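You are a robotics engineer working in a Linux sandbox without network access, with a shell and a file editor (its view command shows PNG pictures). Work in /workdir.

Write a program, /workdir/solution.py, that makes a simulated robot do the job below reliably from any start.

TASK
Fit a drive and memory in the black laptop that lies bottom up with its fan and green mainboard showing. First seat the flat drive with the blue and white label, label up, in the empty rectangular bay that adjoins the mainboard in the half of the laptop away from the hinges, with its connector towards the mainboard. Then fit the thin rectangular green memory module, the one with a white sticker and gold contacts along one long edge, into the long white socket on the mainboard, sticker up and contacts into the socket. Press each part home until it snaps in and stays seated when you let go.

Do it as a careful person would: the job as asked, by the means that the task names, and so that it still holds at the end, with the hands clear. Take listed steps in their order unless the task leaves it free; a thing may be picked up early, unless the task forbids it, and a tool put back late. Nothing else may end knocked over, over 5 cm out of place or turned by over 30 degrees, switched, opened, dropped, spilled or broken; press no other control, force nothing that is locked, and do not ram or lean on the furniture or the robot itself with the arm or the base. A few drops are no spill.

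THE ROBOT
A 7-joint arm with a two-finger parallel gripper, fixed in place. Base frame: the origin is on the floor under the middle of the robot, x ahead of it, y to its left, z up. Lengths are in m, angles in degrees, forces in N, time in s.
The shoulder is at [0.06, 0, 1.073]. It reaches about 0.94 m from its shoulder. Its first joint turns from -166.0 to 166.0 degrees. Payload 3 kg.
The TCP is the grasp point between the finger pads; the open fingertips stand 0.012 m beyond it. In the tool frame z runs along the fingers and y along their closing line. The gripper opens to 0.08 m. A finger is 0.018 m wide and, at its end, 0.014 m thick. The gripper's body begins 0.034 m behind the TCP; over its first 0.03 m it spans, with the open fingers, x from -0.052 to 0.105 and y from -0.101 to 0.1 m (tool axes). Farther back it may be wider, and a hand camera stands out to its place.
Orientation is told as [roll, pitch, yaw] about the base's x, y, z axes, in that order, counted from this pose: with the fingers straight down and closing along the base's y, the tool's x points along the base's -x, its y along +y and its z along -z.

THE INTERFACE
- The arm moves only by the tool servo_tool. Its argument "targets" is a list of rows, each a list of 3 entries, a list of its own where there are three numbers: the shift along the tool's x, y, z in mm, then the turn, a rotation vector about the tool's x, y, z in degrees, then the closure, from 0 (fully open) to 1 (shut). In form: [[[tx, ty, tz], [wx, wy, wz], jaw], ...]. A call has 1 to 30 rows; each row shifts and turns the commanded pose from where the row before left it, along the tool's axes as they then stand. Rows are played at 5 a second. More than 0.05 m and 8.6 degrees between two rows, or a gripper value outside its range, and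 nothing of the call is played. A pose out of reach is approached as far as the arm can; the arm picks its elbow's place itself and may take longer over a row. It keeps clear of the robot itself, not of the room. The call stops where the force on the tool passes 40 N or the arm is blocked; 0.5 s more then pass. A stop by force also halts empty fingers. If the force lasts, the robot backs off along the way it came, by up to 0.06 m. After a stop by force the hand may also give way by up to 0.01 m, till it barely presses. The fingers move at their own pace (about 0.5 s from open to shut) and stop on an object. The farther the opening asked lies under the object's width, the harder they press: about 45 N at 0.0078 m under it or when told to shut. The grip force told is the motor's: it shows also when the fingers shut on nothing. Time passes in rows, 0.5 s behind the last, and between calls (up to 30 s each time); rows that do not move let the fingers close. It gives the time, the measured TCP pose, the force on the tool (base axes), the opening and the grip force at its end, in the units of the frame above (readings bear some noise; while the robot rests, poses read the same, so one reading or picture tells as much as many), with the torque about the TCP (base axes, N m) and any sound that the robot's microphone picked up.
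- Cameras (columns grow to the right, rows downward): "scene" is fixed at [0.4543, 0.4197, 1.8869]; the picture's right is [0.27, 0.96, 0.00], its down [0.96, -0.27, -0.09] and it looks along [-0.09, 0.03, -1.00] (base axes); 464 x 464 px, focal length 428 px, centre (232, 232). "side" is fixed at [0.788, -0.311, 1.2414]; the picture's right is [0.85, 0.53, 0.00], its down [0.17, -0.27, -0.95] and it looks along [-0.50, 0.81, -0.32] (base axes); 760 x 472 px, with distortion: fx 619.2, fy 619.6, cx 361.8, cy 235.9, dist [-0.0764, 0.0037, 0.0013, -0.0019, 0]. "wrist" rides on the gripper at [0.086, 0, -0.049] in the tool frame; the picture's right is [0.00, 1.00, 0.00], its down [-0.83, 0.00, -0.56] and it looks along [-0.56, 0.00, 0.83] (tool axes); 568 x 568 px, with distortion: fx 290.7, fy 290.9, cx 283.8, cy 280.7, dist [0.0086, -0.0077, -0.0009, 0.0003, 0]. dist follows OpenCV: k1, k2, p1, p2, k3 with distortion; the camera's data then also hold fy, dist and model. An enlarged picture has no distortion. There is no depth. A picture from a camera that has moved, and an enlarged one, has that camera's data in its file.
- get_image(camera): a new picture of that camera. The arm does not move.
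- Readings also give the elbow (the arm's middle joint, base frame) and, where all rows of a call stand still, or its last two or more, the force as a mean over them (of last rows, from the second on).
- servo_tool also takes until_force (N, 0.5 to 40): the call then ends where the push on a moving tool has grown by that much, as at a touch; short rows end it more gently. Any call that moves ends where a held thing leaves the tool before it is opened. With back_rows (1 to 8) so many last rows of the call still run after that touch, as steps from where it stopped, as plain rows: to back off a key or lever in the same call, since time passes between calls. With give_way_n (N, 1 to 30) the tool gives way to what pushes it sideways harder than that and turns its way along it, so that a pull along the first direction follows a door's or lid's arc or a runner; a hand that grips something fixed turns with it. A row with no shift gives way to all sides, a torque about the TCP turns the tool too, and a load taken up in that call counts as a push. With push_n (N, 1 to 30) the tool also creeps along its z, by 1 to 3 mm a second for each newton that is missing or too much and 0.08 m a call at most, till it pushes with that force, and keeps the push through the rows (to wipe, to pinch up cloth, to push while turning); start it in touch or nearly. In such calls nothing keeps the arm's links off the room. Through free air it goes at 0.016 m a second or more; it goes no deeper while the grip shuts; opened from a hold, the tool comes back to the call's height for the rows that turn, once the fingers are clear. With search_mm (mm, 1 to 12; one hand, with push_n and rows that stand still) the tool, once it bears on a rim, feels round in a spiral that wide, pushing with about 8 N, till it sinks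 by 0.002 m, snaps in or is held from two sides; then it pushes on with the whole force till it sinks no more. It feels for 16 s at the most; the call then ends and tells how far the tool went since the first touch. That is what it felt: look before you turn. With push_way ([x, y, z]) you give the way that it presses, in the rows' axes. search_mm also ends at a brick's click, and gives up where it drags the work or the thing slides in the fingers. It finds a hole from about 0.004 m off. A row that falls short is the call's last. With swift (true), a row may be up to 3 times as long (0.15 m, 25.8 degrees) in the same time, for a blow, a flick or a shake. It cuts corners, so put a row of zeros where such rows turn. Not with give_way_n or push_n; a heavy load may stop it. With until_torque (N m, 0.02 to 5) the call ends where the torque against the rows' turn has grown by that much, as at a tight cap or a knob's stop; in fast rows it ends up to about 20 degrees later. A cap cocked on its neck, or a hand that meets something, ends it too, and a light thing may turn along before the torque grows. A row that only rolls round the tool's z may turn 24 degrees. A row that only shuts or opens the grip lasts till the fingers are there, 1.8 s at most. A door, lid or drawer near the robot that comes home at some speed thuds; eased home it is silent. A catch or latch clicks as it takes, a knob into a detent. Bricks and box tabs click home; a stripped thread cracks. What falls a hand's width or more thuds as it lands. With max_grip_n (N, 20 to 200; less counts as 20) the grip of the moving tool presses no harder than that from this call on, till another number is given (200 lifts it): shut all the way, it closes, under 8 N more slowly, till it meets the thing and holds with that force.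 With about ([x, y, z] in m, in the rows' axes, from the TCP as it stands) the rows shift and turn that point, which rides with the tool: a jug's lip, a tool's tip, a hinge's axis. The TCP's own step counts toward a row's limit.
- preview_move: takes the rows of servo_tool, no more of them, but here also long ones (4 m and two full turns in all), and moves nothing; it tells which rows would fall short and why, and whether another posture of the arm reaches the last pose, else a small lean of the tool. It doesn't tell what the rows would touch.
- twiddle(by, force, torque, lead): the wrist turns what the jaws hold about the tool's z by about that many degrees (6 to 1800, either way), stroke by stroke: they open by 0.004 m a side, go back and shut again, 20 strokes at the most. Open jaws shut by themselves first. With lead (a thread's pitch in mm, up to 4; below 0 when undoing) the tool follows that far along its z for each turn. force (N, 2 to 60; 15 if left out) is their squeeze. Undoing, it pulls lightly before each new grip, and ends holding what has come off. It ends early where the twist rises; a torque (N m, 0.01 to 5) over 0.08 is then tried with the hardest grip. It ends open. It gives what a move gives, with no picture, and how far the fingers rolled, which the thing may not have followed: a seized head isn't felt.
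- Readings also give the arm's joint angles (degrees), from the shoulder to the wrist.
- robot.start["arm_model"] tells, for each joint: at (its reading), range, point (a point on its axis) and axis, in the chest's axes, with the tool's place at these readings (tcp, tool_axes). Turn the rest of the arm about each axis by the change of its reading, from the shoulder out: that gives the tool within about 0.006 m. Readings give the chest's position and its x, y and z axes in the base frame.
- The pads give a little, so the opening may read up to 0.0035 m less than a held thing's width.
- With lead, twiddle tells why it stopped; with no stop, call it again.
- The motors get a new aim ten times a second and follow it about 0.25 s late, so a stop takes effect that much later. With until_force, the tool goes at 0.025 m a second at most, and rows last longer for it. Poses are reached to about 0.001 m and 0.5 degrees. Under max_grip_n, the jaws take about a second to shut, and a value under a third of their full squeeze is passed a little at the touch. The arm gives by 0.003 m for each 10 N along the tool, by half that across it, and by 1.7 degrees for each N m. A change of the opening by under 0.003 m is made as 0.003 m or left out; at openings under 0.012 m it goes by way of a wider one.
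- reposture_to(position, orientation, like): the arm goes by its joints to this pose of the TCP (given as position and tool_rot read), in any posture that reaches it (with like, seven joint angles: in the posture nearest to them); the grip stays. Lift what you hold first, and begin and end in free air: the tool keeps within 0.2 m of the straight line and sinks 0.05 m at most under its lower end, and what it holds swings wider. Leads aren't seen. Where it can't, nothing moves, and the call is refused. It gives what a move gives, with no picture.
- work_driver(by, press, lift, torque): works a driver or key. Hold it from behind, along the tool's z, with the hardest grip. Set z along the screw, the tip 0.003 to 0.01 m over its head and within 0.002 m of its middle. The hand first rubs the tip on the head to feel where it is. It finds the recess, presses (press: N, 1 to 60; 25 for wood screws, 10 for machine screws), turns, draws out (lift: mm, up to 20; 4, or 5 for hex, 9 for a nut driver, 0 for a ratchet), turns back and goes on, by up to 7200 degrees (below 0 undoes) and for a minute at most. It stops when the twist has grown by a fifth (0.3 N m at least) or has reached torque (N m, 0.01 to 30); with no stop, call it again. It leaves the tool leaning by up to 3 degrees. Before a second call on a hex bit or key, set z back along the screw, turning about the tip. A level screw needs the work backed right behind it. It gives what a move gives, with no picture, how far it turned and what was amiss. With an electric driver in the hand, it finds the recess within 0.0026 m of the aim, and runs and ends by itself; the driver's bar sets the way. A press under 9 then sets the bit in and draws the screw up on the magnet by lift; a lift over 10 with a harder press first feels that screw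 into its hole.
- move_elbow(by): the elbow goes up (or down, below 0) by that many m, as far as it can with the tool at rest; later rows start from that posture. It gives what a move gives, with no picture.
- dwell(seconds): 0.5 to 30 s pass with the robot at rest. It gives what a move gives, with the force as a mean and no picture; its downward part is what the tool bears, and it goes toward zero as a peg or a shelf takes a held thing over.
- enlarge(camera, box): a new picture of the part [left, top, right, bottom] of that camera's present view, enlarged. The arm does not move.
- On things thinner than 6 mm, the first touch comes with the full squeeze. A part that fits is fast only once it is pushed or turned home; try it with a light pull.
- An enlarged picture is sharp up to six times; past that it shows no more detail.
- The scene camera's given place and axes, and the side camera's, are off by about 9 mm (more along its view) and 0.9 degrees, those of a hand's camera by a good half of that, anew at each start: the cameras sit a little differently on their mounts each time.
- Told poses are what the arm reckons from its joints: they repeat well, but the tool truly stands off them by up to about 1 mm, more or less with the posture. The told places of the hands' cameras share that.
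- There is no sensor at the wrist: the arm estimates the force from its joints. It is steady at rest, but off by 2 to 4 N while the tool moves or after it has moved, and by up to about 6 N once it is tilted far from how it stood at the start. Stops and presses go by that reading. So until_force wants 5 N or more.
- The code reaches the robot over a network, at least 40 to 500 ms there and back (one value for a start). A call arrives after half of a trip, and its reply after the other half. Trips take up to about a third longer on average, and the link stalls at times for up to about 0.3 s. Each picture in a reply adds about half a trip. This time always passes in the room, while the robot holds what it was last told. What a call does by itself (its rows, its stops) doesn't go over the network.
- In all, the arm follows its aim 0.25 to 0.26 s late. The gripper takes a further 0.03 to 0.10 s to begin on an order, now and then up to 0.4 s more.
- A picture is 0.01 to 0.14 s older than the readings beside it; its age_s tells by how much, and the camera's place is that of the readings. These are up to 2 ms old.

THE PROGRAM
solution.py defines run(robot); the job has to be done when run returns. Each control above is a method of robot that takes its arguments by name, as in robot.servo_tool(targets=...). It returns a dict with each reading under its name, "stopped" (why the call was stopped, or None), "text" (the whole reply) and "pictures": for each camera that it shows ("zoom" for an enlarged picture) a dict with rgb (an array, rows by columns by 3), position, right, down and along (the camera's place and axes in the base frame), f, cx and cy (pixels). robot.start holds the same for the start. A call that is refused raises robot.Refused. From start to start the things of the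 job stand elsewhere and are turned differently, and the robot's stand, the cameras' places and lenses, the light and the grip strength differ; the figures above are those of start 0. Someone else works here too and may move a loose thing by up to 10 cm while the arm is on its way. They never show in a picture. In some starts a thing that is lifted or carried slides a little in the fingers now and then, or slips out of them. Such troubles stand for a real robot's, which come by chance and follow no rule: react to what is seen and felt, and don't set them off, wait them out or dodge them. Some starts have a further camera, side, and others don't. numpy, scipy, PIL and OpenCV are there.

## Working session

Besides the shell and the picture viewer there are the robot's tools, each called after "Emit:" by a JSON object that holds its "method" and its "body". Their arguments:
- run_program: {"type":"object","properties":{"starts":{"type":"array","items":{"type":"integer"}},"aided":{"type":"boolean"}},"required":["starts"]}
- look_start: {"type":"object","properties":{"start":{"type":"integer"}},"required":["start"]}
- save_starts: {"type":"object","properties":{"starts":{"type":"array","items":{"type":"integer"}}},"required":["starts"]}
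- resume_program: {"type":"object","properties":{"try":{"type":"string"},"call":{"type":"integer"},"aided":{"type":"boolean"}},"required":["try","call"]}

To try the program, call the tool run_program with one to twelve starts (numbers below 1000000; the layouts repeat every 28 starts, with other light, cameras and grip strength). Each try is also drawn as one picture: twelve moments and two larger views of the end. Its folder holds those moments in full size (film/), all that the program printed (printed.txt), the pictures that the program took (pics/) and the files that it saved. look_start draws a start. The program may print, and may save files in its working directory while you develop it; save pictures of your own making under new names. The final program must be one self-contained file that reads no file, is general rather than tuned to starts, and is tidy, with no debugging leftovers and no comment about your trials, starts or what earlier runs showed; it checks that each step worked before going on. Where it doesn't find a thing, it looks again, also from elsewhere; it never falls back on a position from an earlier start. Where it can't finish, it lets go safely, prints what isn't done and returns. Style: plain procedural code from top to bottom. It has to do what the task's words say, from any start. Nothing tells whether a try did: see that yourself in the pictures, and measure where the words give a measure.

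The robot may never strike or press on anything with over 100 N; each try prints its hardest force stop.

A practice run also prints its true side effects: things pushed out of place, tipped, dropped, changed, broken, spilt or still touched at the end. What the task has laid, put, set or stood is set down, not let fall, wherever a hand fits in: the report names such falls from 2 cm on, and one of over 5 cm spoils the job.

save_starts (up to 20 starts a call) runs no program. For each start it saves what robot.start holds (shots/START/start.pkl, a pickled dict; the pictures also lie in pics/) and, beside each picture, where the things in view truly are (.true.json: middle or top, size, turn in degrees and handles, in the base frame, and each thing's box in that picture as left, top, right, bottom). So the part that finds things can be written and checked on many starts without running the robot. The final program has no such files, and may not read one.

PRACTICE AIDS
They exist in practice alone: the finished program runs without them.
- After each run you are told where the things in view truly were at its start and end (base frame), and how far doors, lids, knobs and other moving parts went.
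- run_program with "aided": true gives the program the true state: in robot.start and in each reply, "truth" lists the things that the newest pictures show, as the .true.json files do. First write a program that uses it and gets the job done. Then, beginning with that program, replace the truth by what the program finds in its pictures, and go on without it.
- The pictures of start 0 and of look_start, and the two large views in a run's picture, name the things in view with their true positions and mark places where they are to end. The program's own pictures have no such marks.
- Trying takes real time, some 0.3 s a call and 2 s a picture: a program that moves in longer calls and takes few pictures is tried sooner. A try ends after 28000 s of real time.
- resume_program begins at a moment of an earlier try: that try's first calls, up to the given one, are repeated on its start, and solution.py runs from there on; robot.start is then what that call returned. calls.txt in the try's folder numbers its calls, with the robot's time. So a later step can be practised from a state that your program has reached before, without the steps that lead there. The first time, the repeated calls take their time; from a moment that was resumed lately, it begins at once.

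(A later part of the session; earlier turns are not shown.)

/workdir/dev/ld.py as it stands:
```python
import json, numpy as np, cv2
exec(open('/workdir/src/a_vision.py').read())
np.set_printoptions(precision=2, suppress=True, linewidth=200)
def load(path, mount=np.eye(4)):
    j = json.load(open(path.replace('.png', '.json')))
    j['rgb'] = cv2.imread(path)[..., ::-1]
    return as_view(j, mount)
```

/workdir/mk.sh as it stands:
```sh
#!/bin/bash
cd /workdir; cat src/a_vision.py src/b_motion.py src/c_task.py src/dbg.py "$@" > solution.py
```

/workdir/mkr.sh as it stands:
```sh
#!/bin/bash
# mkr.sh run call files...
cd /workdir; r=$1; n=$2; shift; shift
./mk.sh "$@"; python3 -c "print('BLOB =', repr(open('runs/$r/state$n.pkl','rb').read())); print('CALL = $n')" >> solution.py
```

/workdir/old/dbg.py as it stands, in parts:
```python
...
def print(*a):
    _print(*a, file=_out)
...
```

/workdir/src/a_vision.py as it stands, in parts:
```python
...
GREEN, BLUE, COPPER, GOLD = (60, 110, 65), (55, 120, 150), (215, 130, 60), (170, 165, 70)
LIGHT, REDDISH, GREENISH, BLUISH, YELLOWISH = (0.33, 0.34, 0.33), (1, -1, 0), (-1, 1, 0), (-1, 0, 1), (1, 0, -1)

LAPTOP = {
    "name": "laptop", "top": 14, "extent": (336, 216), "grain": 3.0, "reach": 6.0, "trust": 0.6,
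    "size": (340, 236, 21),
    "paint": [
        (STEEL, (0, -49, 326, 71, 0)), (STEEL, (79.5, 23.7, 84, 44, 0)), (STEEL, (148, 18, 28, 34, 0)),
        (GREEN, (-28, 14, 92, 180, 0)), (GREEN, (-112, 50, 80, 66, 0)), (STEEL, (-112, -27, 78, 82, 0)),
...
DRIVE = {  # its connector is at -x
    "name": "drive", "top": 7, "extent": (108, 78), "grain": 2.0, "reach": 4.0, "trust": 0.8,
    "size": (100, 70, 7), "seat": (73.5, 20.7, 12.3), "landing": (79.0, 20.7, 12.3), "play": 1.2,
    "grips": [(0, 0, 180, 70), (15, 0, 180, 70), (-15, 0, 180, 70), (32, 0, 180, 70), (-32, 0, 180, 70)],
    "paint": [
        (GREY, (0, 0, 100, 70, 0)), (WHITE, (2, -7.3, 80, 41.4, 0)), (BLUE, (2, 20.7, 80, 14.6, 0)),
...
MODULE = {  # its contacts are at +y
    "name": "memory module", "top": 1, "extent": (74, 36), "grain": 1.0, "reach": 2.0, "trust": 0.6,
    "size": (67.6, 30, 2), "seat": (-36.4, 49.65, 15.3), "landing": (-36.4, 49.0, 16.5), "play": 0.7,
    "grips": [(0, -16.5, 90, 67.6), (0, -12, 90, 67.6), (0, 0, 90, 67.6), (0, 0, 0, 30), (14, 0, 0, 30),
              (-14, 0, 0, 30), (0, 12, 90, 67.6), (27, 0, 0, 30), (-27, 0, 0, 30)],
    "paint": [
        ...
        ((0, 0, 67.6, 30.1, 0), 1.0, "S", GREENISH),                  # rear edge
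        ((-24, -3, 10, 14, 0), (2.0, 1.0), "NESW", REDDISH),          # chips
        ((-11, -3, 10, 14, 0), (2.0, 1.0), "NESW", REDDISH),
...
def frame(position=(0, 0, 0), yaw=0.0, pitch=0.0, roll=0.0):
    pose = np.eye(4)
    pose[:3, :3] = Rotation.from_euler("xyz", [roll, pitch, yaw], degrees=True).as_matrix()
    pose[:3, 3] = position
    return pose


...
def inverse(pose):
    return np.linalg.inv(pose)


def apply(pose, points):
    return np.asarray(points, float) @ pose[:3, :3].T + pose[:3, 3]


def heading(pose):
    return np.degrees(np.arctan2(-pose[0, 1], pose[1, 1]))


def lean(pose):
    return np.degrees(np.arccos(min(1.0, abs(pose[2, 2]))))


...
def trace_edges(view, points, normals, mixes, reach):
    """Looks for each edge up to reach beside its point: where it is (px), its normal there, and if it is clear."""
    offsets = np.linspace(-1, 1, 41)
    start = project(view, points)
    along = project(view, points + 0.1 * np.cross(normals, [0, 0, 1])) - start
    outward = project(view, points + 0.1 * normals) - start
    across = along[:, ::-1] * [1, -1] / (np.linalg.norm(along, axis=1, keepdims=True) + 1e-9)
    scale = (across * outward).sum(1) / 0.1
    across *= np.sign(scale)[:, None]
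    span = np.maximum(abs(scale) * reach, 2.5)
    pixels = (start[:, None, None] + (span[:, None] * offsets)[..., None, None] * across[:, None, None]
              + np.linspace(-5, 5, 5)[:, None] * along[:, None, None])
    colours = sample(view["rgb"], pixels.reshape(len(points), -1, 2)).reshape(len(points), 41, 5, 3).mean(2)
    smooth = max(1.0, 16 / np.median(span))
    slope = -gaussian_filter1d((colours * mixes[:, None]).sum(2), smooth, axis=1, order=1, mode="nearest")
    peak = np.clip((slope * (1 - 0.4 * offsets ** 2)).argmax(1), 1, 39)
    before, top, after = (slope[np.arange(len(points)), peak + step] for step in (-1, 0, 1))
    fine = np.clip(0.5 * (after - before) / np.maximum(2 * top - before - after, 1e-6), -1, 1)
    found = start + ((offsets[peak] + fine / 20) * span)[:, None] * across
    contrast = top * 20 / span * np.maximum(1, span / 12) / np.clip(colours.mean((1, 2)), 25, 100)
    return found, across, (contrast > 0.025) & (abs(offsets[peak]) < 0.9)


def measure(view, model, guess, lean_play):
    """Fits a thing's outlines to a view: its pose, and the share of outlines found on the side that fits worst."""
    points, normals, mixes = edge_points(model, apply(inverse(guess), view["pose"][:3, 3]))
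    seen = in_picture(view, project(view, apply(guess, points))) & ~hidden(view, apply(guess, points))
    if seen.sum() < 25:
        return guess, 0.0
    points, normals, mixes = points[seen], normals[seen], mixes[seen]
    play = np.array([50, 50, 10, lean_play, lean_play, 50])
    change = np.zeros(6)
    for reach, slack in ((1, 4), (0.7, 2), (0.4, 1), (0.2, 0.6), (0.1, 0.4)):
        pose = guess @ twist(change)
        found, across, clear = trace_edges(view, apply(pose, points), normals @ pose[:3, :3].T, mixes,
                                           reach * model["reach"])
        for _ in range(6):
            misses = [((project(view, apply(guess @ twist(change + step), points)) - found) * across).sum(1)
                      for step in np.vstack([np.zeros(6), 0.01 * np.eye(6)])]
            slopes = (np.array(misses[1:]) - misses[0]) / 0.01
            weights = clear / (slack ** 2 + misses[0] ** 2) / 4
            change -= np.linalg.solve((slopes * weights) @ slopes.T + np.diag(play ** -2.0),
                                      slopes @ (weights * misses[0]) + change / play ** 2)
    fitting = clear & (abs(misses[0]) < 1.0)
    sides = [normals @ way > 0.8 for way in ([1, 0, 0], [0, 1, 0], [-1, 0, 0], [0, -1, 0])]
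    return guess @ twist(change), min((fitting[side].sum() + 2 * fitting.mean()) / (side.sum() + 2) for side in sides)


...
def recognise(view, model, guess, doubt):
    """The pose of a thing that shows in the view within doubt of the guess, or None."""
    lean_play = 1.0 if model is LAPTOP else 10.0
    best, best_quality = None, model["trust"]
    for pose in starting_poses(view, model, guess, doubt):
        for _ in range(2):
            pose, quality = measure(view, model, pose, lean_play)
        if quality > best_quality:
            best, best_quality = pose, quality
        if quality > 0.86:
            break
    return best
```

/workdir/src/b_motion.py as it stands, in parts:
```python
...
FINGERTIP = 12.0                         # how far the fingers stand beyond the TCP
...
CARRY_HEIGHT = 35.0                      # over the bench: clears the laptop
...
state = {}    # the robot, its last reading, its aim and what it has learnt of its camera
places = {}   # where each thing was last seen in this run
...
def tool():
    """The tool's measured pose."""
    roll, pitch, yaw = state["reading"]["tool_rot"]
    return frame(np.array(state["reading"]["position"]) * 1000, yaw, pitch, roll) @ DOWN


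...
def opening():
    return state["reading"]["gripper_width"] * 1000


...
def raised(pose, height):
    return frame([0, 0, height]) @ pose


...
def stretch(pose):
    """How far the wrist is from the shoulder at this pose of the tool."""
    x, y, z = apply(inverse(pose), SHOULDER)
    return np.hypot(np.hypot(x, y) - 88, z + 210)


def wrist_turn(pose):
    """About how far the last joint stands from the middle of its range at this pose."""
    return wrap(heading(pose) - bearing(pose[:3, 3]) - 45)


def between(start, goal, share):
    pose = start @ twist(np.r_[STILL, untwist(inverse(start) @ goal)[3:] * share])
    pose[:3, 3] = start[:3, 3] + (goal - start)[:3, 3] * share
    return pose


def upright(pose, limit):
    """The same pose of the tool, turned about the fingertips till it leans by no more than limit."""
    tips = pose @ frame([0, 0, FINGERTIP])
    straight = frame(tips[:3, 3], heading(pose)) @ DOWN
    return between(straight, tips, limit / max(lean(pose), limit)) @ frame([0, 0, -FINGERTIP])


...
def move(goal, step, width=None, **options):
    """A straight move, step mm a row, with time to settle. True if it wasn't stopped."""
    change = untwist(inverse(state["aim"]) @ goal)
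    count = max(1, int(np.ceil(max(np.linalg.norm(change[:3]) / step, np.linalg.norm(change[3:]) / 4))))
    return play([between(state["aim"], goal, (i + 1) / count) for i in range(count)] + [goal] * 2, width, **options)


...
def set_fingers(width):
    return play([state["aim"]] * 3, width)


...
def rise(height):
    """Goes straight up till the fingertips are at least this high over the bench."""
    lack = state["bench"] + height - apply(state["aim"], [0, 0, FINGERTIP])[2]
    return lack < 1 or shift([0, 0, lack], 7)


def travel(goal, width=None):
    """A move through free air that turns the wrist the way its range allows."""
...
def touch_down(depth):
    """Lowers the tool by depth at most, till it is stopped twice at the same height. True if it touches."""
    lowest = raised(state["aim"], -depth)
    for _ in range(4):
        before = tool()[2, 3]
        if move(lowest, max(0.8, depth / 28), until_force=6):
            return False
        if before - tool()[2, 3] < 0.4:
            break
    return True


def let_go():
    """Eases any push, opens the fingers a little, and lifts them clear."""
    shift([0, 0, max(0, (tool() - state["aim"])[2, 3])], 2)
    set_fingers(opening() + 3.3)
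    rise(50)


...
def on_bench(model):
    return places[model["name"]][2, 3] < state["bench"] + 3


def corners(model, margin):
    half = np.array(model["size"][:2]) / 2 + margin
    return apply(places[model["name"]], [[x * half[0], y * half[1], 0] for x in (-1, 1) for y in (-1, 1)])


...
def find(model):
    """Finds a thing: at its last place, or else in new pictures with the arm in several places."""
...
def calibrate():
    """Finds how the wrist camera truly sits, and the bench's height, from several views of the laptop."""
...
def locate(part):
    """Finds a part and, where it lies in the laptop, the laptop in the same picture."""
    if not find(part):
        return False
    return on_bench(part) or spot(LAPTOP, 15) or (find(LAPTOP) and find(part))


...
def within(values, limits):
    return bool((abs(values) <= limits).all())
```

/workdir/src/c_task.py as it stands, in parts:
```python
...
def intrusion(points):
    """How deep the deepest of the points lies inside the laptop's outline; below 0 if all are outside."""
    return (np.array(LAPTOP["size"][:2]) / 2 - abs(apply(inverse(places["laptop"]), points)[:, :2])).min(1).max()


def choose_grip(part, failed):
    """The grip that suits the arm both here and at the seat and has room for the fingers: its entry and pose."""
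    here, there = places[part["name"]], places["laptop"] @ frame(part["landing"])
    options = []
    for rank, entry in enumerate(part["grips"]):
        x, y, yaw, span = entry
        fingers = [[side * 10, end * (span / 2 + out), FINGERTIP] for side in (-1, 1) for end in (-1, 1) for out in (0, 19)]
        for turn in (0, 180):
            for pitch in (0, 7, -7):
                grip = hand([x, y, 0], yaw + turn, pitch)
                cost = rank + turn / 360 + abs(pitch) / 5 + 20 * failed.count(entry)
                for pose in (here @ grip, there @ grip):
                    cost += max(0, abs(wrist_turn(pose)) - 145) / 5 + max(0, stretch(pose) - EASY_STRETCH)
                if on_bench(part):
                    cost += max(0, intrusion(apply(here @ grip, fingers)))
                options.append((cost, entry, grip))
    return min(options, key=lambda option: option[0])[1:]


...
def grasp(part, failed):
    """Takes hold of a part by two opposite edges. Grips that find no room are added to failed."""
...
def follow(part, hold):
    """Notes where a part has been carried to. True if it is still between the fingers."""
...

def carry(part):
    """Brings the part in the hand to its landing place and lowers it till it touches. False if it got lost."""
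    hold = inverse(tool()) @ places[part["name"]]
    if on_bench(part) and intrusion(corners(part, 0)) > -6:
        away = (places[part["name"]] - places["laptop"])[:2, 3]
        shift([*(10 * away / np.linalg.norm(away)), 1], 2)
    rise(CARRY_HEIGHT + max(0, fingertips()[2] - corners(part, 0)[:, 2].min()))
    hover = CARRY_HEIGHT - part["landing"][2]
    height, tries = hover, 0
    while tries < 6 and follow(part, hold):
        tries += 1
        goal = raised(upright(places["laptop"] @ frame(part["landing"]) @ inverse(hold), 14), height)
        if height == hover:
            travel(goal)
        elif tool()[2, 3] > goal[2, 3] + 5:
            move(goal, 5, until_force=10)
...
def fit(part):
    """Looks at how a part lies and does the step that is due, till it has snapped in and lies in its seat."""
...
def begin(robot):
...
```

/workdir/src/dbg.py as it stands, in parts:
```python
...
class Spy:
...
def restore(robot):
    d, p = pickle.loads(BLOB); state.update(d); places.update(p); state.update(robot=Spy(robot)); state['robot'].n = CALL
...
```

View /tmp/m.png

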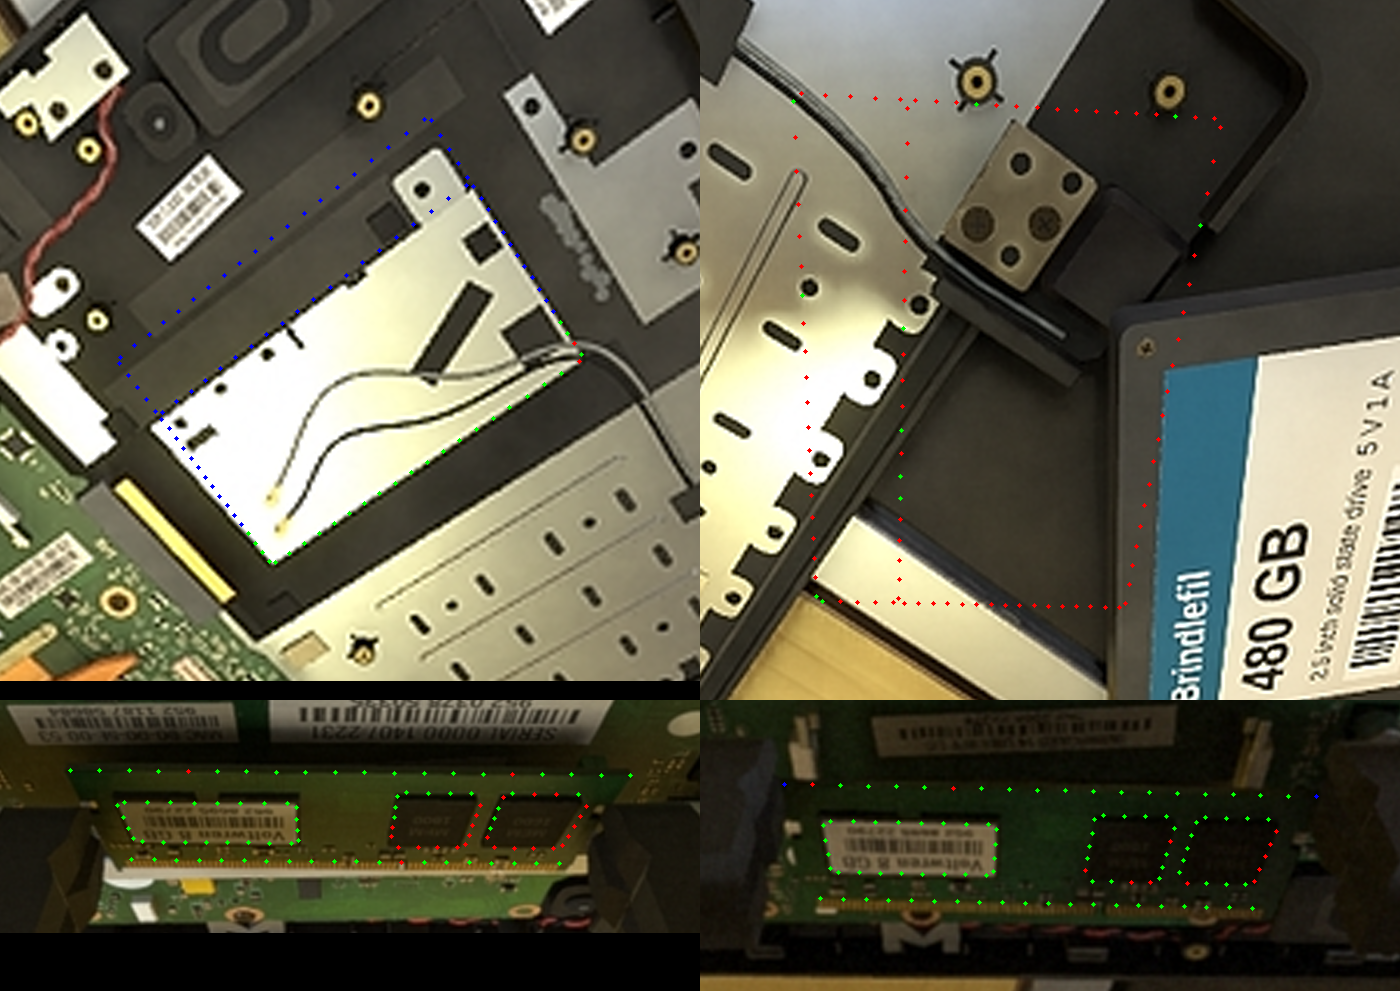

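```bash
cd /workdir && cat > src/exp6.py <<'EOF'

def run(robot):
    restore(robot)
    part = MODULE
    e, grip = choose_grip(part, [])
    base = upright(places[part['name']] @ grip, 18)
    travel(raised(base, 28), 76)
    rng = np.random.default_rng(0)
    for step in (0.4, 0.8, 0.8, 2.0, 5.0):
        out = []
        for i in range(8):
            move(raised(base, 4 + step + rng.random()), 5)
            move(raised(base, -4 - step), step, until_force=6)
            s = str(state['reading']['stopped'])
            out.append(s[s.index('limit at'):][9:14] if 'limit at' in s else 'ok')
        print(step, out)
    print(state['reading']['text'][:900])
    rise(50)
EOF
./mkr.sh 023_start0 52 src/exp6.py; grep -n "^57\b\|^56\b" runs/023_start0/calls.txt | cut -c1-400
```

```text
56:56 106.7 s servo_tool
57:57 108.5 s servo_tool
```

Emit:
{"method": "resume_program", "body": {"try": "023_start0", "call": 52}}

```text
start 0: the program ran to its end; ended at 237 s after 83 calls; force stops 2, the hardest at 40 N; side effects: none; picture: runs/024_start0/film.png
truly, at the start (base frame, m): opened laptop middle [0.578, 0.507, 0.814], turned -162.0 degrees; 480 GB drive middle [0.184, 0.566, 0.803], turned -45.0 degrees
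truly, at the end (base frame, m): opened laptop middle [0.578, 0.507, 0.814], turned -162.0 degrees; 8 GB memory module middle [0.354, 0.354, 0.801], turned -45.0 degrees; grey aerial lead middle [0.483, 0.471, 0.811]; black aerial lead middle [0.484, 0.477, 0.811]; 480 GB drive middle [0.513, 0.465, 0.815], turned -162.0 degrees; laptop lid middle [0.58, 0.499, 0.803], turned to -0.0 degrees (shut 0.0, open 135.0); wireless card middle [0.679, 0.328, 0.801], turned -33.0 degrees; usb board middle [0.373, 0.692, 0.803], turned 174.0 degrees; cooling fan middle [0.674, 0.573, 0.814], turned to -0.0 degrees (shut 0.0, open 360.0); clock battery lead middle [0.727, 0.488, 0.818]; middle top drawer middle [0.467, 0.658, 0.623], slid to 0.0 (shut 0.0, open 0.34); clock battery middle [0.75, 0.508, 0.819], turned -162.0 degrees
truly, parts that move: laptop lid turns from 0 (shut) to 135 (open) degrees: -0 at the start, -0 to -0 on the way, -0 at the end; cooling fan turns from 0 (shut) to 360 (open) degrees: -0 at the start, -0 to -0 on the way, -0 at the end; right top drawer slides from 0 (shut) to 340 (open) mm: 0 at the start, 0 to 0 on the way, 0 at the end; middle top drawer slides from 0 (shut) to 340 (open) mm: 0 at the start, 0 to 0 on the way, 0 at the end
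0.4 ['ok', 'ok', 'ok', 'ok', 'ok', 'ok', 'ok', 'ok']
0.8 ['ok', 'ok', 'ok', 'ok', 'ok', 'ok', 'ok', 'ok']
0.8 ['ok', 'ok', 'ok', 'ok', 'ok', 'ok', 'ok', 'ok']
2.0 ['ok', 'ok', 'ok', 'ok', 'ok', 'ok', 'ok', 'ok']
5.0 ['ok', 'ok', 'ok', '40 N ', 'ok', 'ok', '40 N ', 'ok']
t: 234.4
position: [0.3407, 0.3425, 0.8131]
tool_rot: [0.7, -1.4, -134.7]
wrist_force: [-1.5, -1.4, 0.2]
ft_torque: [0.12, -0.03, 0.14]
gripper_width: 0.0759
gripper_force: 0.1
joint angles: [-10.5, 27.3, 54.1, 143.3, -48.9, 30.7, -139.8]
elbow: [0.2569, 0.0309, 1.3321]
joints allow a turn about the tool's z of: [340.0, -80.0]
chest position: [-0.0002, 0.0, 1.0731]
chest axes: [[1.0, 0.0, 0.0], [0.0, 1.0, 0.0], [0.0, 0.0, 1.0]]
stops so far: 2, the hardest at 40 N
stopped in row 3: the force on the tool changed by as much as was asked; the commanded pose now lies on the row's line, as far along as the tool got
```

```bash
cd /workdir && python3 - <<'EOF'
p='src/a_vision.py'; s=open(p).read()
s=s.replace("min((fitting[side].sum() + 2 * fitting.mean()) / (side.sum() + 2) for side in sides)","min((fitting[side].sum() + 0.4) / (side.sum() + 1) for side in sides)")
s=s.replace("if quality > 0.86:","if quality > 0.84:")
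s=s.replace('''LIGHT, REDDISH, GREENISH, BLUISH, YELLOWISH = (0.33, 0.34, 0.33), (1, -1, 0), (-1, 1, 0), (-1, 0, 1), (1, 0, -1)''',
'''LIGHT, REDDISH, YELLOWISH = (0.33, 0.34, 0.33), (1, -1, 0), (1, 0, -1)
GREENISH, BLUISH, PURPLISH = (-1, 1, 0), (-0.5, 0, 0.5), (1, -1.6, 0.6)''')
s=s.replace('"NESW", REDDISH),          # chips','"NESW", PURPLISH),         # chips').replace('"NESW", REDDISH),','"NESW", PURPLISH),')
s=s.replace("np.linspace(-5, 5, 5)[:, None] * along","np.linspace(-7, 7, 5)[:, None] * along")
open(p,'w').write(s)
p='src/b_motion.py'; s=open(p).read()
s=s.replace("max(0.8, depth / 28)","max(0.6, depth / 28)")
open(p,'w').write(s)
p='src/c_task.py'; s=open(p).read()
s=s.replace('''                cost = rank + turn / 360 + abs(pitch) / 5 + 20 * failed.count(entry)
''','''                cost = rank + turn / 360 + abs(pitch) / 5 + 20 * failed.count(entry)
                lowest = min(apply(grip, [[-9, 0, FINGERTIP], [9, 0, FINGERTIP]]), key=lambda corner: corner[2])
                if pitch and not within(lowest[:2], np.array(part["size"][:2]) / 2):
                    continue    # leaning fingers hold a thin part with their lower corners only
''')
open(p,'w').write(s)
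EOF
cat > dev/quick.py <<'EOF'
import sys,pickle,glob
exec(open('/workdir/dev/ld.py').read())
MODELS={m['name']:m for m in (LAPTOP,DRIVE,MODULE)}
Q={}
for f in sorted(glob.glob(sys.argv[1])):
    v,name,guess,doubt,r=pickle.load(open(f,'rb')); v['rgb']=v['rgb'].astype(np.float32); m=MODELS[name]
    if r is None and doubt>15: continue
    p=r if r is not None else guess
    for _ in range(2): p,q=measure(v,m,p,1. if m is LAPTOP else 10.)
    Q.setdefault(name,[]).append((round(q,2),f[5:-8]))
for k,x in Q.items(): print(k,len(x),'median',np.median([a for a,_ in x]),' '.join('%.2f:%s'%t for t in sorted(x)[:9]))
EOF
OMP_NUM_THREADS=1 python3 dev/quick.py 'runs/02[0123]*/view*.pkl'; sed -i 's/Pool(8)/Pool(2)/' dev/neg.py; OMP_NUM_THREADS=1 python3 dev/neg.py 'runs/023_start2[46]/view1[246]_dri.pkl' 1
```

```text
drive 334 median 0.97 0.40:023_start24/view14 0.97:020_start20/view101 0.97:020_start20/view12 0.97:020_start20/view14 0.97:020_start20/view27 0.97:020_start20/view38 0.97:020_start20/view50 0.97:020_start20/view61 0.97:020_start20/view73
laptop 606 median 0.96 0.00:023_start24/view54 0.69:022_start11/view27 0.69:022_start19/view27 0.70:023_start15/view27 0.70:023_start24/view73 0.71:022_start22/view62 0.71:023_start24/view70 0.73:023_start26/view36 0.74:022_start22/view8
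memory module 313 median 0.96 0.00:022_start11/view53 0.79:022_start2/view172 0.83:022_start2/view380 0.83:022_start2/view72 0.83:023_start2/view74 0.83:023_start2/view76 0.83:023_start26/view75 0.85:021_start25/view68 0.85:022_start11/view71
023_start24/view12_dri.pkl first 0.00 best 0.45 wrong 0.40 None
023_start24/view14_dri.pkl first 0.00 best 0.47 wrong 0.40 [ 0.05  0.87  6.8  13.8  -1.12  0.07]
023_start24/view16_dri.pkl first 0.47 best 0.50 wrong 0.47 None
023_start26/view12_dri.pkl first 0.00 best 0.40 wrong 0.39 None
023_start26/view14_dri.pkl first 0.00 best 0.47 wrong 0.43 None
5 views
false [[0.43 0.43 0.45 0.48]
 [0.47 0.5  0.5  0.69]]
```

```bash
cd /workdir && cat > src/exp7.py <<'EOF'

COUNTS = (3, 7)
def run(robot):
    robot = Spy(robot); begin(robot)
    find(LAPTOP); calibrate()
    rng = np.random.default_rng(int(abs(places['laptop'][0, 3]) * 10))
    for part, n in zip((DRIVE, MODULE), COUNTS):
        locate(part); home = places[part['name']].copy()
        for k in range(n + 1):
            failed, line = [], ''
            for a in range(10):
                if not locate(part):
                    print(part['name'][:3], k, line, 'NOT FOUND @%d' % robot.n); rise(150); return
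                if a == 0: line = '@%d %s' % (robot.n, np.r_[apply(inverse(places['laptop']), places[part['name']][:3, 3]), lean(places[part['name']])].round().astype(int))
                if grasp(part, failed):
                    hold = inverse(tool()) @ places[part['name']]
                    lift(part)
                    if follow(part, hold): break
                    line += ' lost'; let_go()
                else: line += ' miss'
            else:
                print(part['name'][:3], k, line, 'STUCK @%d' % robot.n); rise(150); return
            if k: print(part['name'][:3], line, end='; ')
            if k == n: break
            goal = places['laptop'] @ frame(part['landing'])
            while True:
                p = frame([*rng.normal(0, 35, 2), 0]) @ between(home, goal, rng.uniform(0, 1.05)); p[2, 3] = state['bench'] + CARRY_HEIGHT
                d = intrusion(p[None, :3, 3]); g = upright(p @ inverse(hold), 8)
                if (abs(d + 3) < part['size'][1] * .6 if k % 2 == 0 else d > 0) and stretch(g) < 700 and abs(wrist_turn(g)) < 160: break
            travel(g); set_fingers(opening() + 8); places[part['name']] = frame([*p[:2, 3], state['bench'] + 10], heading(p)); rise(50)
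        if carry(part): pass
        let_go()
        print('\nfit', fit(part))
    rise(150)
EOF
python3 - <<'EOF'
p='/workdir/src/c_task.py'; s=open(p).read()
old=s[s.index('    if on_bench(part) and intrusion(corners(part, 0)) > -6:'):s.index('    hover = CARRY_HEIGHT')]
s=s.replace(old,'    lift(part)\n')
s=s.replace('def carry(part):','def lift(part):\n    """Lifts the part in the hand clear of the laptop\'s wall and over it."""\n'+old+'\n\ndef carry(part):')
open(p,'w').write(s)
EOF
./mk.sh src/exp7.py
```

```text
(no output)
```

Emit:
{"method": "run_program", "body": {"starts": [3,4,12,14,16,18], "aided": true}}

```text
start 3: the program ran to its end; ended at 259 s after 133 calls; force stops 0; side effects: none; picture: runs/025_start3/film.png
truly, at the start (base frame, m): opened laptop middle [0.512, 0.477, 0.814], turned 148.0 degrees; 8 GB memory module middle [0.354, 0.354, 0.801], turned -45.0 degrees; laptop lid middle [0.507, 0.469, 0.803], turned to -0.0 degrees (shut 0.0, open 135.0); grey aerial lead middle [0.423, 0.526, 0.811]; black aerial lead middle [0.428, 0.53, 0.811]; clock battery lead middle [0.593, 0.35, 0.818]; clock battery middle [0.623, 0.345, 0.819], turned 148.0 degrees; cooling fan middle [0.624, 0.445, 0.814], turned to -0.0 degrees (shut 0.0, open 360.0); wireless card middle [0.679, 0.328, 0.801], turned -33.0 degrees; 480 GB drive middle [0.184, 0.566, 0.803], turned -45.0 degrees; usb board middle [0.373, 0.692, 0.803], turned 174.0 degrees
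truly, at the end (base frame, m): opened laptop middle [0.512, 0.477, 0.814], turned 148.0 degrees; 480 GB drive middle [0.306, 0.55, 0.809], turned -135.0 degrees; grey aerial lead middle [0.423, 0.526, 0.811]; black aerial lead middle [0.428, 0.53, 0.811]; usb board middle [0.373, 0.692, 0.803], turned 174.0 degrees; black aerial plug middle [0.469, 0.495, 0.811], turned 172.0 degrees; small screw middle [0.429, 0.735, 0.802], turned 85.0 degrees; laptop lid middle [0.507, 0.469, 0.803], turned to -0.0 degrees (shut 0.0, open 135.0); 8 GB memory module middle [0.354, 0.354, 0.801], turned -45.0 degrees; small screw middle [0.409, 0.792, 0.802], turned 155.0 degrees; small screw middle [0.363, 0.806, 0.802], turned 15.0 degrees; small screw middle [0.364, 0.824, 0.802], turned 95.0 degrees; small screw middle [0.408, 0.818, 0.802], turned 125.0 degrees; power jack board middle [0.509, 0.774, 0.803], turned -113.0 degrees; cooling fan middle [0.624, 0.445, 0.814], turned to -0.0 degrees (shut 0.0, open 360.0); clock battery middle [0.623, 0.345, 0.819], turned 148.0 degrees
truly, parts that move: laptop lid turns from 0 (shut) to 135 (open) degrees: -0 at the start, -0 to -0 on the way, -0 at the end; cooling fan turns from 0 (shut) to 360 (open) degrees: -0 at the start, -0 to -0 on the way, -0 at the end
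dri 1 @27 [212  48   5   7] miss miss miss miss miss miss miss miss miss miss STUCK @132

start 4: the program ran to its end; ended at 1042 s after 499 calls; force stops 0; side effects: none; picture: runs/025_start4/film.png
truly, at the start (base frame, m): opened laptop middle [0.506, 0.565, 0.814], turned 139.0 degrees; 8 GB memory module middle [0.354, 0.424, 0.801], turned -45.0 degrees; 480 GB drive middle [0.184, 0.636, 0.803], turned -45.0 degrees
truly, at the end (base frame, m): opened laptop middle [0.505, 0.565, 0.814], turned 139.0 degrees; 8 GB memory module middle [0.5, 0.505, 0.816], turned 139.0 degrees; laptop lid middle [0.5, 0.559, 0.803], turned to -0.0 degrees (shut 0.0, open 135.0); cooling fan middle [0.611, 0.516, 0.814], turned to 0.0 degrees (shut 0.0, open 360.0); clock battery plug middle [0.549, 0.426, 0.816], turned 139.0 degrees; clock battery lead middle [0.565, 0.427, 0.818]; 480 GB drive middle [0.436, 0.599, 0.815], turned 139.0 degrees; clock battery middle [0.595, 0.418, 0.819], turned 139.0 degrees; black aerial lead middle [0.431, 0.63, 0.811]; grey aerial lead middle [0.426, 0.627, 0.811]; wireless card middle [0.679, 0.399, 0.801], turned -33.0 degrees; usb board middle [0.373, 0.763, 0.803], turned 174.0 degrees; small screw middle [0.429, 0.806, 0.802], turned 85.0 degrees; power jack board middle [0.509, 0.845, 0.803], turned -113.0 degrees; red tester screwdriver middle [0.84, 0.433, 0.811], turned -78.0 degrees; middle top drawer middle [0.467, 0.729, 0.623], slid to 0.0 (shut 0.0, open 0.34)
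truly, parts that move: laptop lid turns from 0 (shut) to 135 (open) degrees: -0 at the start, -0 to -0 on the way, -0 at the end; cooling fan turns from 0 (shut) to 360 (open) degrees: -0 at the start, -0 to -0 on the way, 0 at the end; middle top drawer slides from 0 (shut) to 340 (open) mm: 0 at the start, 0 to 0 on the way, 0 at the end; middle second drawer slides from 0 (shut) to 340 (open) mm: 0 at the start, 0 to 0 on the way, 0 at the end; right top drawer slides from 0 (shut) to 340 (open) mm: 0 at the start, 0 to 0 on the way, 0 at the end
dri @27 [116 123  16  17]; dri @38 [145 105  17   0]; dri @49 [175  81  16  15]; 
fit True
mem @122 [ 11 108  18   2] miss; mem @145 [-36 105  16   6] miss miss miss; mem @187 [ 46 134  13  19] miss miss miss; mem @238 [ 42 140  12  16] miss miss miss; mem @281 [ 37 140  11  17] miss miss miss; mem @322 [-58 137   0   0] miss; mem @351 [-48 136   0   0] miss miss miss miss miss miss; 
fit True

start 12: the program ran to its end; ended at 259 s after 95 calls; force stops 0; side effects: system drive tipped; picture: runs/025_start12/film.png
truly, at the start (base frame, m): opened laptop middle [0.5, 0.492, 0.814], turned 28.0 degrees; 8 GB memory module middle [0.318, 0.318, 0.801], turned -45.0 degrees; wireless card middle [0.643, 0.293, 0.801], turned -33.0 degrees; cooling fan middle [0.416, 0.411, 0.814], turned to -0.0 degrees (shut 0.0, open 360.0); clock battery middle [0.33, 0.461, 0.819], turned 28.0 degrees; clock battery lead middle [0.349, 0.485, 0.818]; laptop lid middle [0.496, 0.499, 0.803], turned to -0.0 degrees (shut 0.0, open 135.0); red tester screwdriver middle [0.805, 0.327, 0.811], turned -78.0 degrees
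truly, at the end (base frame, m): opened laptop middle [0.507, 0.474, 0.814], turned 28.0 degrees; clock battery middle [0.338, 0.444, 0.819], turned 28.0 degrees; clock battery lead middle [0.357, 0.468, 0.818]; 8 GB memory module middle [0.318, 0.318, 0.801], turned -45.0 degrees; cooling fan middle [0.424, 0.393, 0.814], turned to -0.0 degrees (shut 0.0, open 360.0); laptop lid middle [0.503, 0.482, 0.803], turned to -0.0 degrees (shut 0.0, open 135.0); 480 GB drive middle [0.394, 0.621, 0.805], turned -5.0 degrees; usb board middle [0.337, 0.657, 0.803], turned 172.0 degrees; black aerial lead middle [0.595, 0.519, 0.811]; grey aerial lead middle [0.594, 0.527, 0.811]; wireless card middle [0.643, 0.293, 0.801], turned -33.0 degrees; power jack board middle [0.474, 0.739, 0.803], turned -113.0 degrees
truly, parts that move: cooling fan turns from 0 (shut) to 360 (open) degrees: -0 at the start, -0 to -0 on the way, -0 at the end; laptop lid turns from 0 (shut) to 135 (open) degrees: -0 at the start, -0 to -0 on the way, -0 at the end; old laptop lid turns from 0 (shut) to 130 (open) degrees: -0 at the start, -0 to -0 on the way, -0 at the end; right top drawer slides from 0 (shut) to 340 (open) mm: 0 at the start, 0 to 0 on the way, 0 at the end
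dri 1 @27 [-62 132  14  14] miss NOT FOUND @95

start 14: the program ran to its end; ended at 304 s after 176 calls; force stops 0; side effects: none; picture: runs/025_start14/film.png
truly, at the start (base frame, m): opened laptop middle [0.563, 0.464, 0.814], turned -149.0 degrees; 480 GB drive middle [0.219, 0.53, 0.803], turned -45.0 degrees; 8 GB memory module middle [0.389, 0.318, 0.801], turned -45.0 degrees; black aerial lead middle [0.478, 0.414, 0.811]; grey aerial lead middle [0.478, 0.408, 0.811]; usb board middle [0.408, 0.657, 0.803], turned 174.0 degrees; laptop lid middle [0.567, 0.457, 0.803], turned to -0.0 degrees (shut 0.0, open 135.0)
truly, at the end (base frame, m): opened laptop middle [0.563, 0.464, 0.814], turned -149.0 degrees; 480 GB drive middle [0.336, 0.484, 0.814], turned -88.0 degrees; usb board middle [0.408, 0.657, 0.803], turned 174.0 degrees; black aerial lead middle [0.478, 0.414, 0.811]; grey aerial lead middle [0.478, 0.408, 0.811]; black aerial plug middle [0.527, 0.434, 0.811], turned -125.0 degrees; 8 GB memory module middle [0.389, 0.318, 0.801], turned -45.0 degrees; grey aerial plug middle [0.528, 0.425, 0.811], turned -118.0 degrees; laptop lid middle [0.567, 0.457, 0.803], turned to -0.0 degrees (shut 0.0, open 135.0); small screw middle [0.398, 0.771, 0.802], turned 15.0 degrees; small screw middle [0.366, 0.794, 0.802], turned 65.0 degrees; small screw middle [0.399, 0.789, 0.802], turned 95.0 degrees; power jack board middle [0.544, 0.739, 0.803], turned -113.0 degrees; cooling fan middle [0.642, 0.55, 0.814], turned to -0.0 degrees (shut 0.0, open 360.0); small screw middle [0.395, 0.814, 0.802], turned 115.0 degrees; clock battery middle [0.73, 0.503, 0.819], turned -149.0 degrees
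truly, parts that move: laptop lid turns from 0 (shut) to 135 (open) degrees: -0 at the start, -0 to -0 on the way, -0 at the end; cooling fan turns from 0 (shut) to 360 (open) degrees: -0 at the start, -0 to -0 on the way, -0 at the end
dri 1 @31 [ 187 -132   10   17] miss miss miss miss miss miss miss miss miss miss STUCK @175

start 16: the program ran to its end; ended at 254 s after 95 calls; force stops 0; side effects: system drive tipped; picture: runs/025_start16/film.png
truly, at the start (base frame, m): opened laptop middle [0.593, 0.46, 0.814], turned 143.0 degrees; 8 GB memory module middle [0.424, 0.354, 0.801], turned -45.0 degrees; grey aerial lead middle [0.508, 0.516, 0.811]; black aerial lead middle [0.513, 0.519, 0.811]; laptop lid middle [0.587, 0.453, 0.803], turned to -0.0 degrees (shut 0.0, open 135.0); clock battery lead middle [0.663, 0.327, 0.818]; clock battery middle [0.693, 0.32, 0.819], turned 143.0 degrees; 480 GB drive middle [0.255, 0.566, 0.803], turned -45.0 degrees; cooling fan middle [0.702, 0.419, 0.814], turned to -0.0 degrees (shut 0.0, open 360.0); wireless card middle [0.75, 0.328, 0.801], turned -33.0 degrees
truly, at the end (base frame, m): opened laptop middle [0.606, 0.447, 0.814], turned 144.0 degrees; 8 GB memory module middle [0.424, 0.354, 0.801], turned -45.0 degrees; 480 GB drive middle [0.394, 0.544, 0.803], turned -148.0 degrees; grey aerial lead middle [0.52, 0.502, 0.811]; black aerial lead middle [0.529, 0.505, 0.811]; laptop lid middle [0.601, 0.441, 0.803], turned to -0.0 degrees (shut 0.0, open 135.0); clock battery lead middle [0.678, 0.315, 0.818]
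truly, parts that move: laptop lid turns from 0 (shut) to 135 (open) degrees: -0 at the start, -0 to -0 on the way, -0 at the end; cooling fan turns from 0 (shut) to 360 (open) degrees: -0 at the start, -0 to 0.1 on the way, 0.1 at the end; middle top drawer slides from 0 (shut) to 340 (open) mm: 0 at the start, 0 to 0 on the way, 0 at the end; right top drawer slides from 0 (shut) to 340 (open) mm: 0 at the start, 0 to 0 on the way, 0 at the end; left top drawer slides from 0 (shut) to 360 (open) mm: 0 at the start, 0 to 0 on the way, 0 at the end
dri 1 @27 [178  67  15  15] miss NOT FOUND @95

start 18: the program ran to its end; ended at 588 s after 290 calls; force stops 1, the hardest at 40 N; side effects: none; picture: runs/025_start18/film.png
truly, at the start (base frame, m): opened laptop middle [0.475, 0.477, 0.814], turned 30.0 degrees; 480 GB drive middle [0.113, 0.566, 0.803], turned -45.0 degrees; clock battery middle [0.307, 0.44, 0.819], turned 30.0 degrees; 8 GB memory module middle [0.283, 0.354, 0.801], turned -45.0 degrees
truly, at the end (base frame, m): opened laptop middle [0.474, 0.476, 0.814], turned 30.0 degrees; 8 GB memory module middle [0.418, 0.5, 0.816], turned 30.0 degrees; laptop lid middle [0.47, 0.483, 0.803], turned to -0.0 degrees (shut 0.0, open 135.0); 480 GB drive middle [0.528, 0.531, 0.815], turned 30.0 degrees; clock battery plug middle [0.328, 0.48, 0.816], turned 30.0 degrees; clock battery lead middle [0.324, 0.464, 0.818]; grey aerial lead middle [0.559, 0.532, 0.811]; black aerial lead middle [0.56, 0.526, 0.811]; cooling fan middle [0.394, 0.392, 0.814], turned to -0.0 degrees (shut 0.0, open 360.0); clock battery middle [0.306, 0.439, 0.819], turned 30.0 degrees; usb board middle [0.303, 0.692, 0.803], turned 174.0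 degrees; small screw middle [0.359, 0.735, 0.802], turned 85.0 degrees; power jack board middle [0.439, 0.774, 0.803], turned -113.0 degrees; wireless card middle [0.608, 0.328, 0.801], turned -33.0 degrees; small screw middle [0.338, 0.792, 0.802], turned 155.0 degrees; small screw middle [0.337, 0.818, 0.802], turned 125.0 degrees
truly, parts that move: laptop lid turns from 0 (shut) to 135 (open) degrees: -0 at the start, -0 to -0 on the way, -0 at the end; cooling fan turns from 0 (shut) to 360 (open) degrees: -0 at the start, -0 to -0 on the way, -0 at the end; middle top drawer slides from 0 (shut) to 340 (open) mm: 0 at the start, 0 to 0 on the way, 0 at the end; middle second drawer slides from 0 (shut) to 340 (open) mm: 0 at the start, 0 to 0 on the way, 0 at the end; right top drawer slides from 0 (shut) to 340 (open) mm: 0 at the start, 0 to 0 on the way, 0 at the end
dri @32 [-177  132   13   15]; dri @44 [-41  74  18   1]; dri @56 [-94 148  11  11]; 
fit True
mem @128 [-59 117  17   0]; mem @140 [-116   20   21    2]; mem @153 [-186   21   14   21] miss miss miss; mem @197 [-149  -25   19    0]; mem @210 [-197   41    0    0]; mem @224 [-77 -10  19   4]; mem @236 [-35 106  17   5] miss miss; 
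fit True
```

```bash
cd /workdir && for s in 3 12 14 16; do echo == $s; sed -n '/> grasp drive @\(27\|31\)/,/> locate/p' runs/025_start$s/log.txt | head -14 | sed 's/ q4.*q7 [-0-9]*//; s/ t[0-9]* / /; s/  */ /g' | cut -c1-110; done; python3 dev/vw.py /tmp/m.png 2 runs/025_start3/view27_dri.pkl runs/025_start12/view27_dri.pkl runs/025_start14/view31_dri.pkl runs/025_start16/view27_dri.pkl -w >/dev/null; python3 -c "
import cv2; i=cv2.imread('/tmp/m.png'); cv2.imwrite('/tmp/m.png',cv2.resize(i,None,fx=.7,fy=.7,interpolation=cv2.INTER_AREA))"
```

```text
== 3
> grasp drive @27
grip (0, 0, 180, 70) yaw 180 lean 0 wt -66 -131 stretch 523 539 bench 800.6
 #28 [213.4 48. 46.3] [-6.5, -1.2, 44.9] F [ 0.8 -0.5 -0.8] w72.8 g0 
see drive #29 q0.97 n1 [139.01 27.78 -6.79 5.14 5.53 77.49] z 806.0 moved 0.3
 #30 [213.6 47.8 28.3] [-7.0, -1.2, 44.9] F [-0. 0.2 -0.3] w72.8 g0 
 #31 [214.6 48.6 27.4] [-7.1, -0.7, 44.9] F [ 0. -0.6 -0.2] w72.8 g0 
 #32 [214.9 48.6 23.9] [-7.2, -0.7, 44.9] F [1. 0.4 1.1] w72.8 g0 touch 
 #33 [215. 48.5 24. ] [-7.2, -0.8, 44.8] F [0.9 0.5 0.9] w72.8 g0 touch 
 #34 [213.9 48.5 24.1] [-7.2, -0.8, 44.8] F [1.4 0.6 0.4] w72.8 g0 
 #35 [213.9 48.5 24.1] [-7.2, -0.8, 44.8] F [1.3 0.6 0.3] w72.8 g0 
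< grasp FALSE
> locate drive @35
== 12
> grasp drive @27
grip (0, 0, 180, 70) yaw 180 lean 0 wt 68 115 stretch 609 654 bench 799.6
 #28 [-62.2 136. 52.9] [11.6, 7.3, 175.5] F [ 0.8 -1.8 2.6] w72.9 g0 
see drive #29 q0.97 n1 [-135.44 111.38 1.31 -13.59 -3.87 -32.8 ] z 813.3 moved 0.7
 #30 [-62.2 134.9 34.3] [11.6, 7.3, 175.5] F [-0.1 -0.3 1.8] w72.9 g0 
 #31 [-62.9 135. 25.8] [11.5, 7.3, 175.4] F [1.8 0.7 1.9] w72.9 g1 
 #32 [-61.8 138.7 37.2] [11.1, 7.2, 176.1] F [ 0. 2. 21.] w7.3 g35 
 #33 [-62. 138.6 37.7] [11.2, 6.9, 176.1] F [ 1.2 -0.7 0.2] w72.7 g0 
< grasp FALSE
> locate drive @33
== 14
> grasp drive @31
grip (0, 0, 180, 70) yaw 180 lean 0 wt -14 -57 stretch 441 516 bench 800.1
 #32 [ 190.2 -132.4 49.6] [-16.7, 0.1, 91.7] F [-1.5 -1.1 -1.1] w72.8 g0 
see drive #33 q0.97 n1 [ 112.95 -151.99 -2.33 15.18 9.16 60.5 ] z 810.2 moved 0.4
 #34 [ 189.1 -132.1 31.7] [-16.7, 0.1, 91.7] F [-0.5 -1.3 -1.8] w72.8 g0 
 #35 [ 189.5 -133. 31.3] [-17.2, -0.4, 91.7] F [-0.2 -1.7 -1.7] w72.8 g0 
 #36 [ 189.7 -133.2 29.8] [-17.2, -0.4, 91.7] F [-0.3 -1.5 -0.9] w72.8 g0 touch 
 #37 [ 190.1 -133.3 29.6] [-17.1, -0.4, 91.7] F [-0.1 -1.4 -0.7] w72.8 g0 touch 
 #38 [ 190. -133.2 30.6] [-17.2, -0.4, 91.7] F [-1.6 -2.2 -2.1] w72.8 g0 
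 #39 [ 190. -133.2 30.6] [-17.2, -0.4, 91.7] F [-1.7 -2.1 -2.1] w72.8 g0 
< grasp FALSE
> locate drive @39
== 16
> grasp drive @27
grip (0, 0, 180, 70) yaw 180 lean 0 wt -75 -129 stretch 538 583 bench 800.2
 #28 [181.1 67.2 54.3] [-13.3, -6.9, 27.8] F [-1.2 0.7 1.9] w73.0 g0 
see drive #29 q0.97 n1 [103.9 47.01 2.79 8.69 14.05 63.67] z 815.0 moved 0.3
 #30 [181.1 67.7 36.6] [-13.9, -6.9, 27.8] F [-0.8 0.4 1.1] w73.0 g0 
 #31 [181. 68.5 27.6] [-13.8, -6.9, 27.7] F [-1.6 0.7 4.2] w73.0 g0 
 #32 [184.3 66.6 38.1] [-13.4, -7.3, 28.3] F [ 3.2 5.4 24.3] w20.5 g36 
 #33 [185.6 66.2 40.3] [-13.3, -7.3, 28.6] F [0.2 1.7 1.3] w73.3 g0 
< grasp FALSE
> locate drive @33
```

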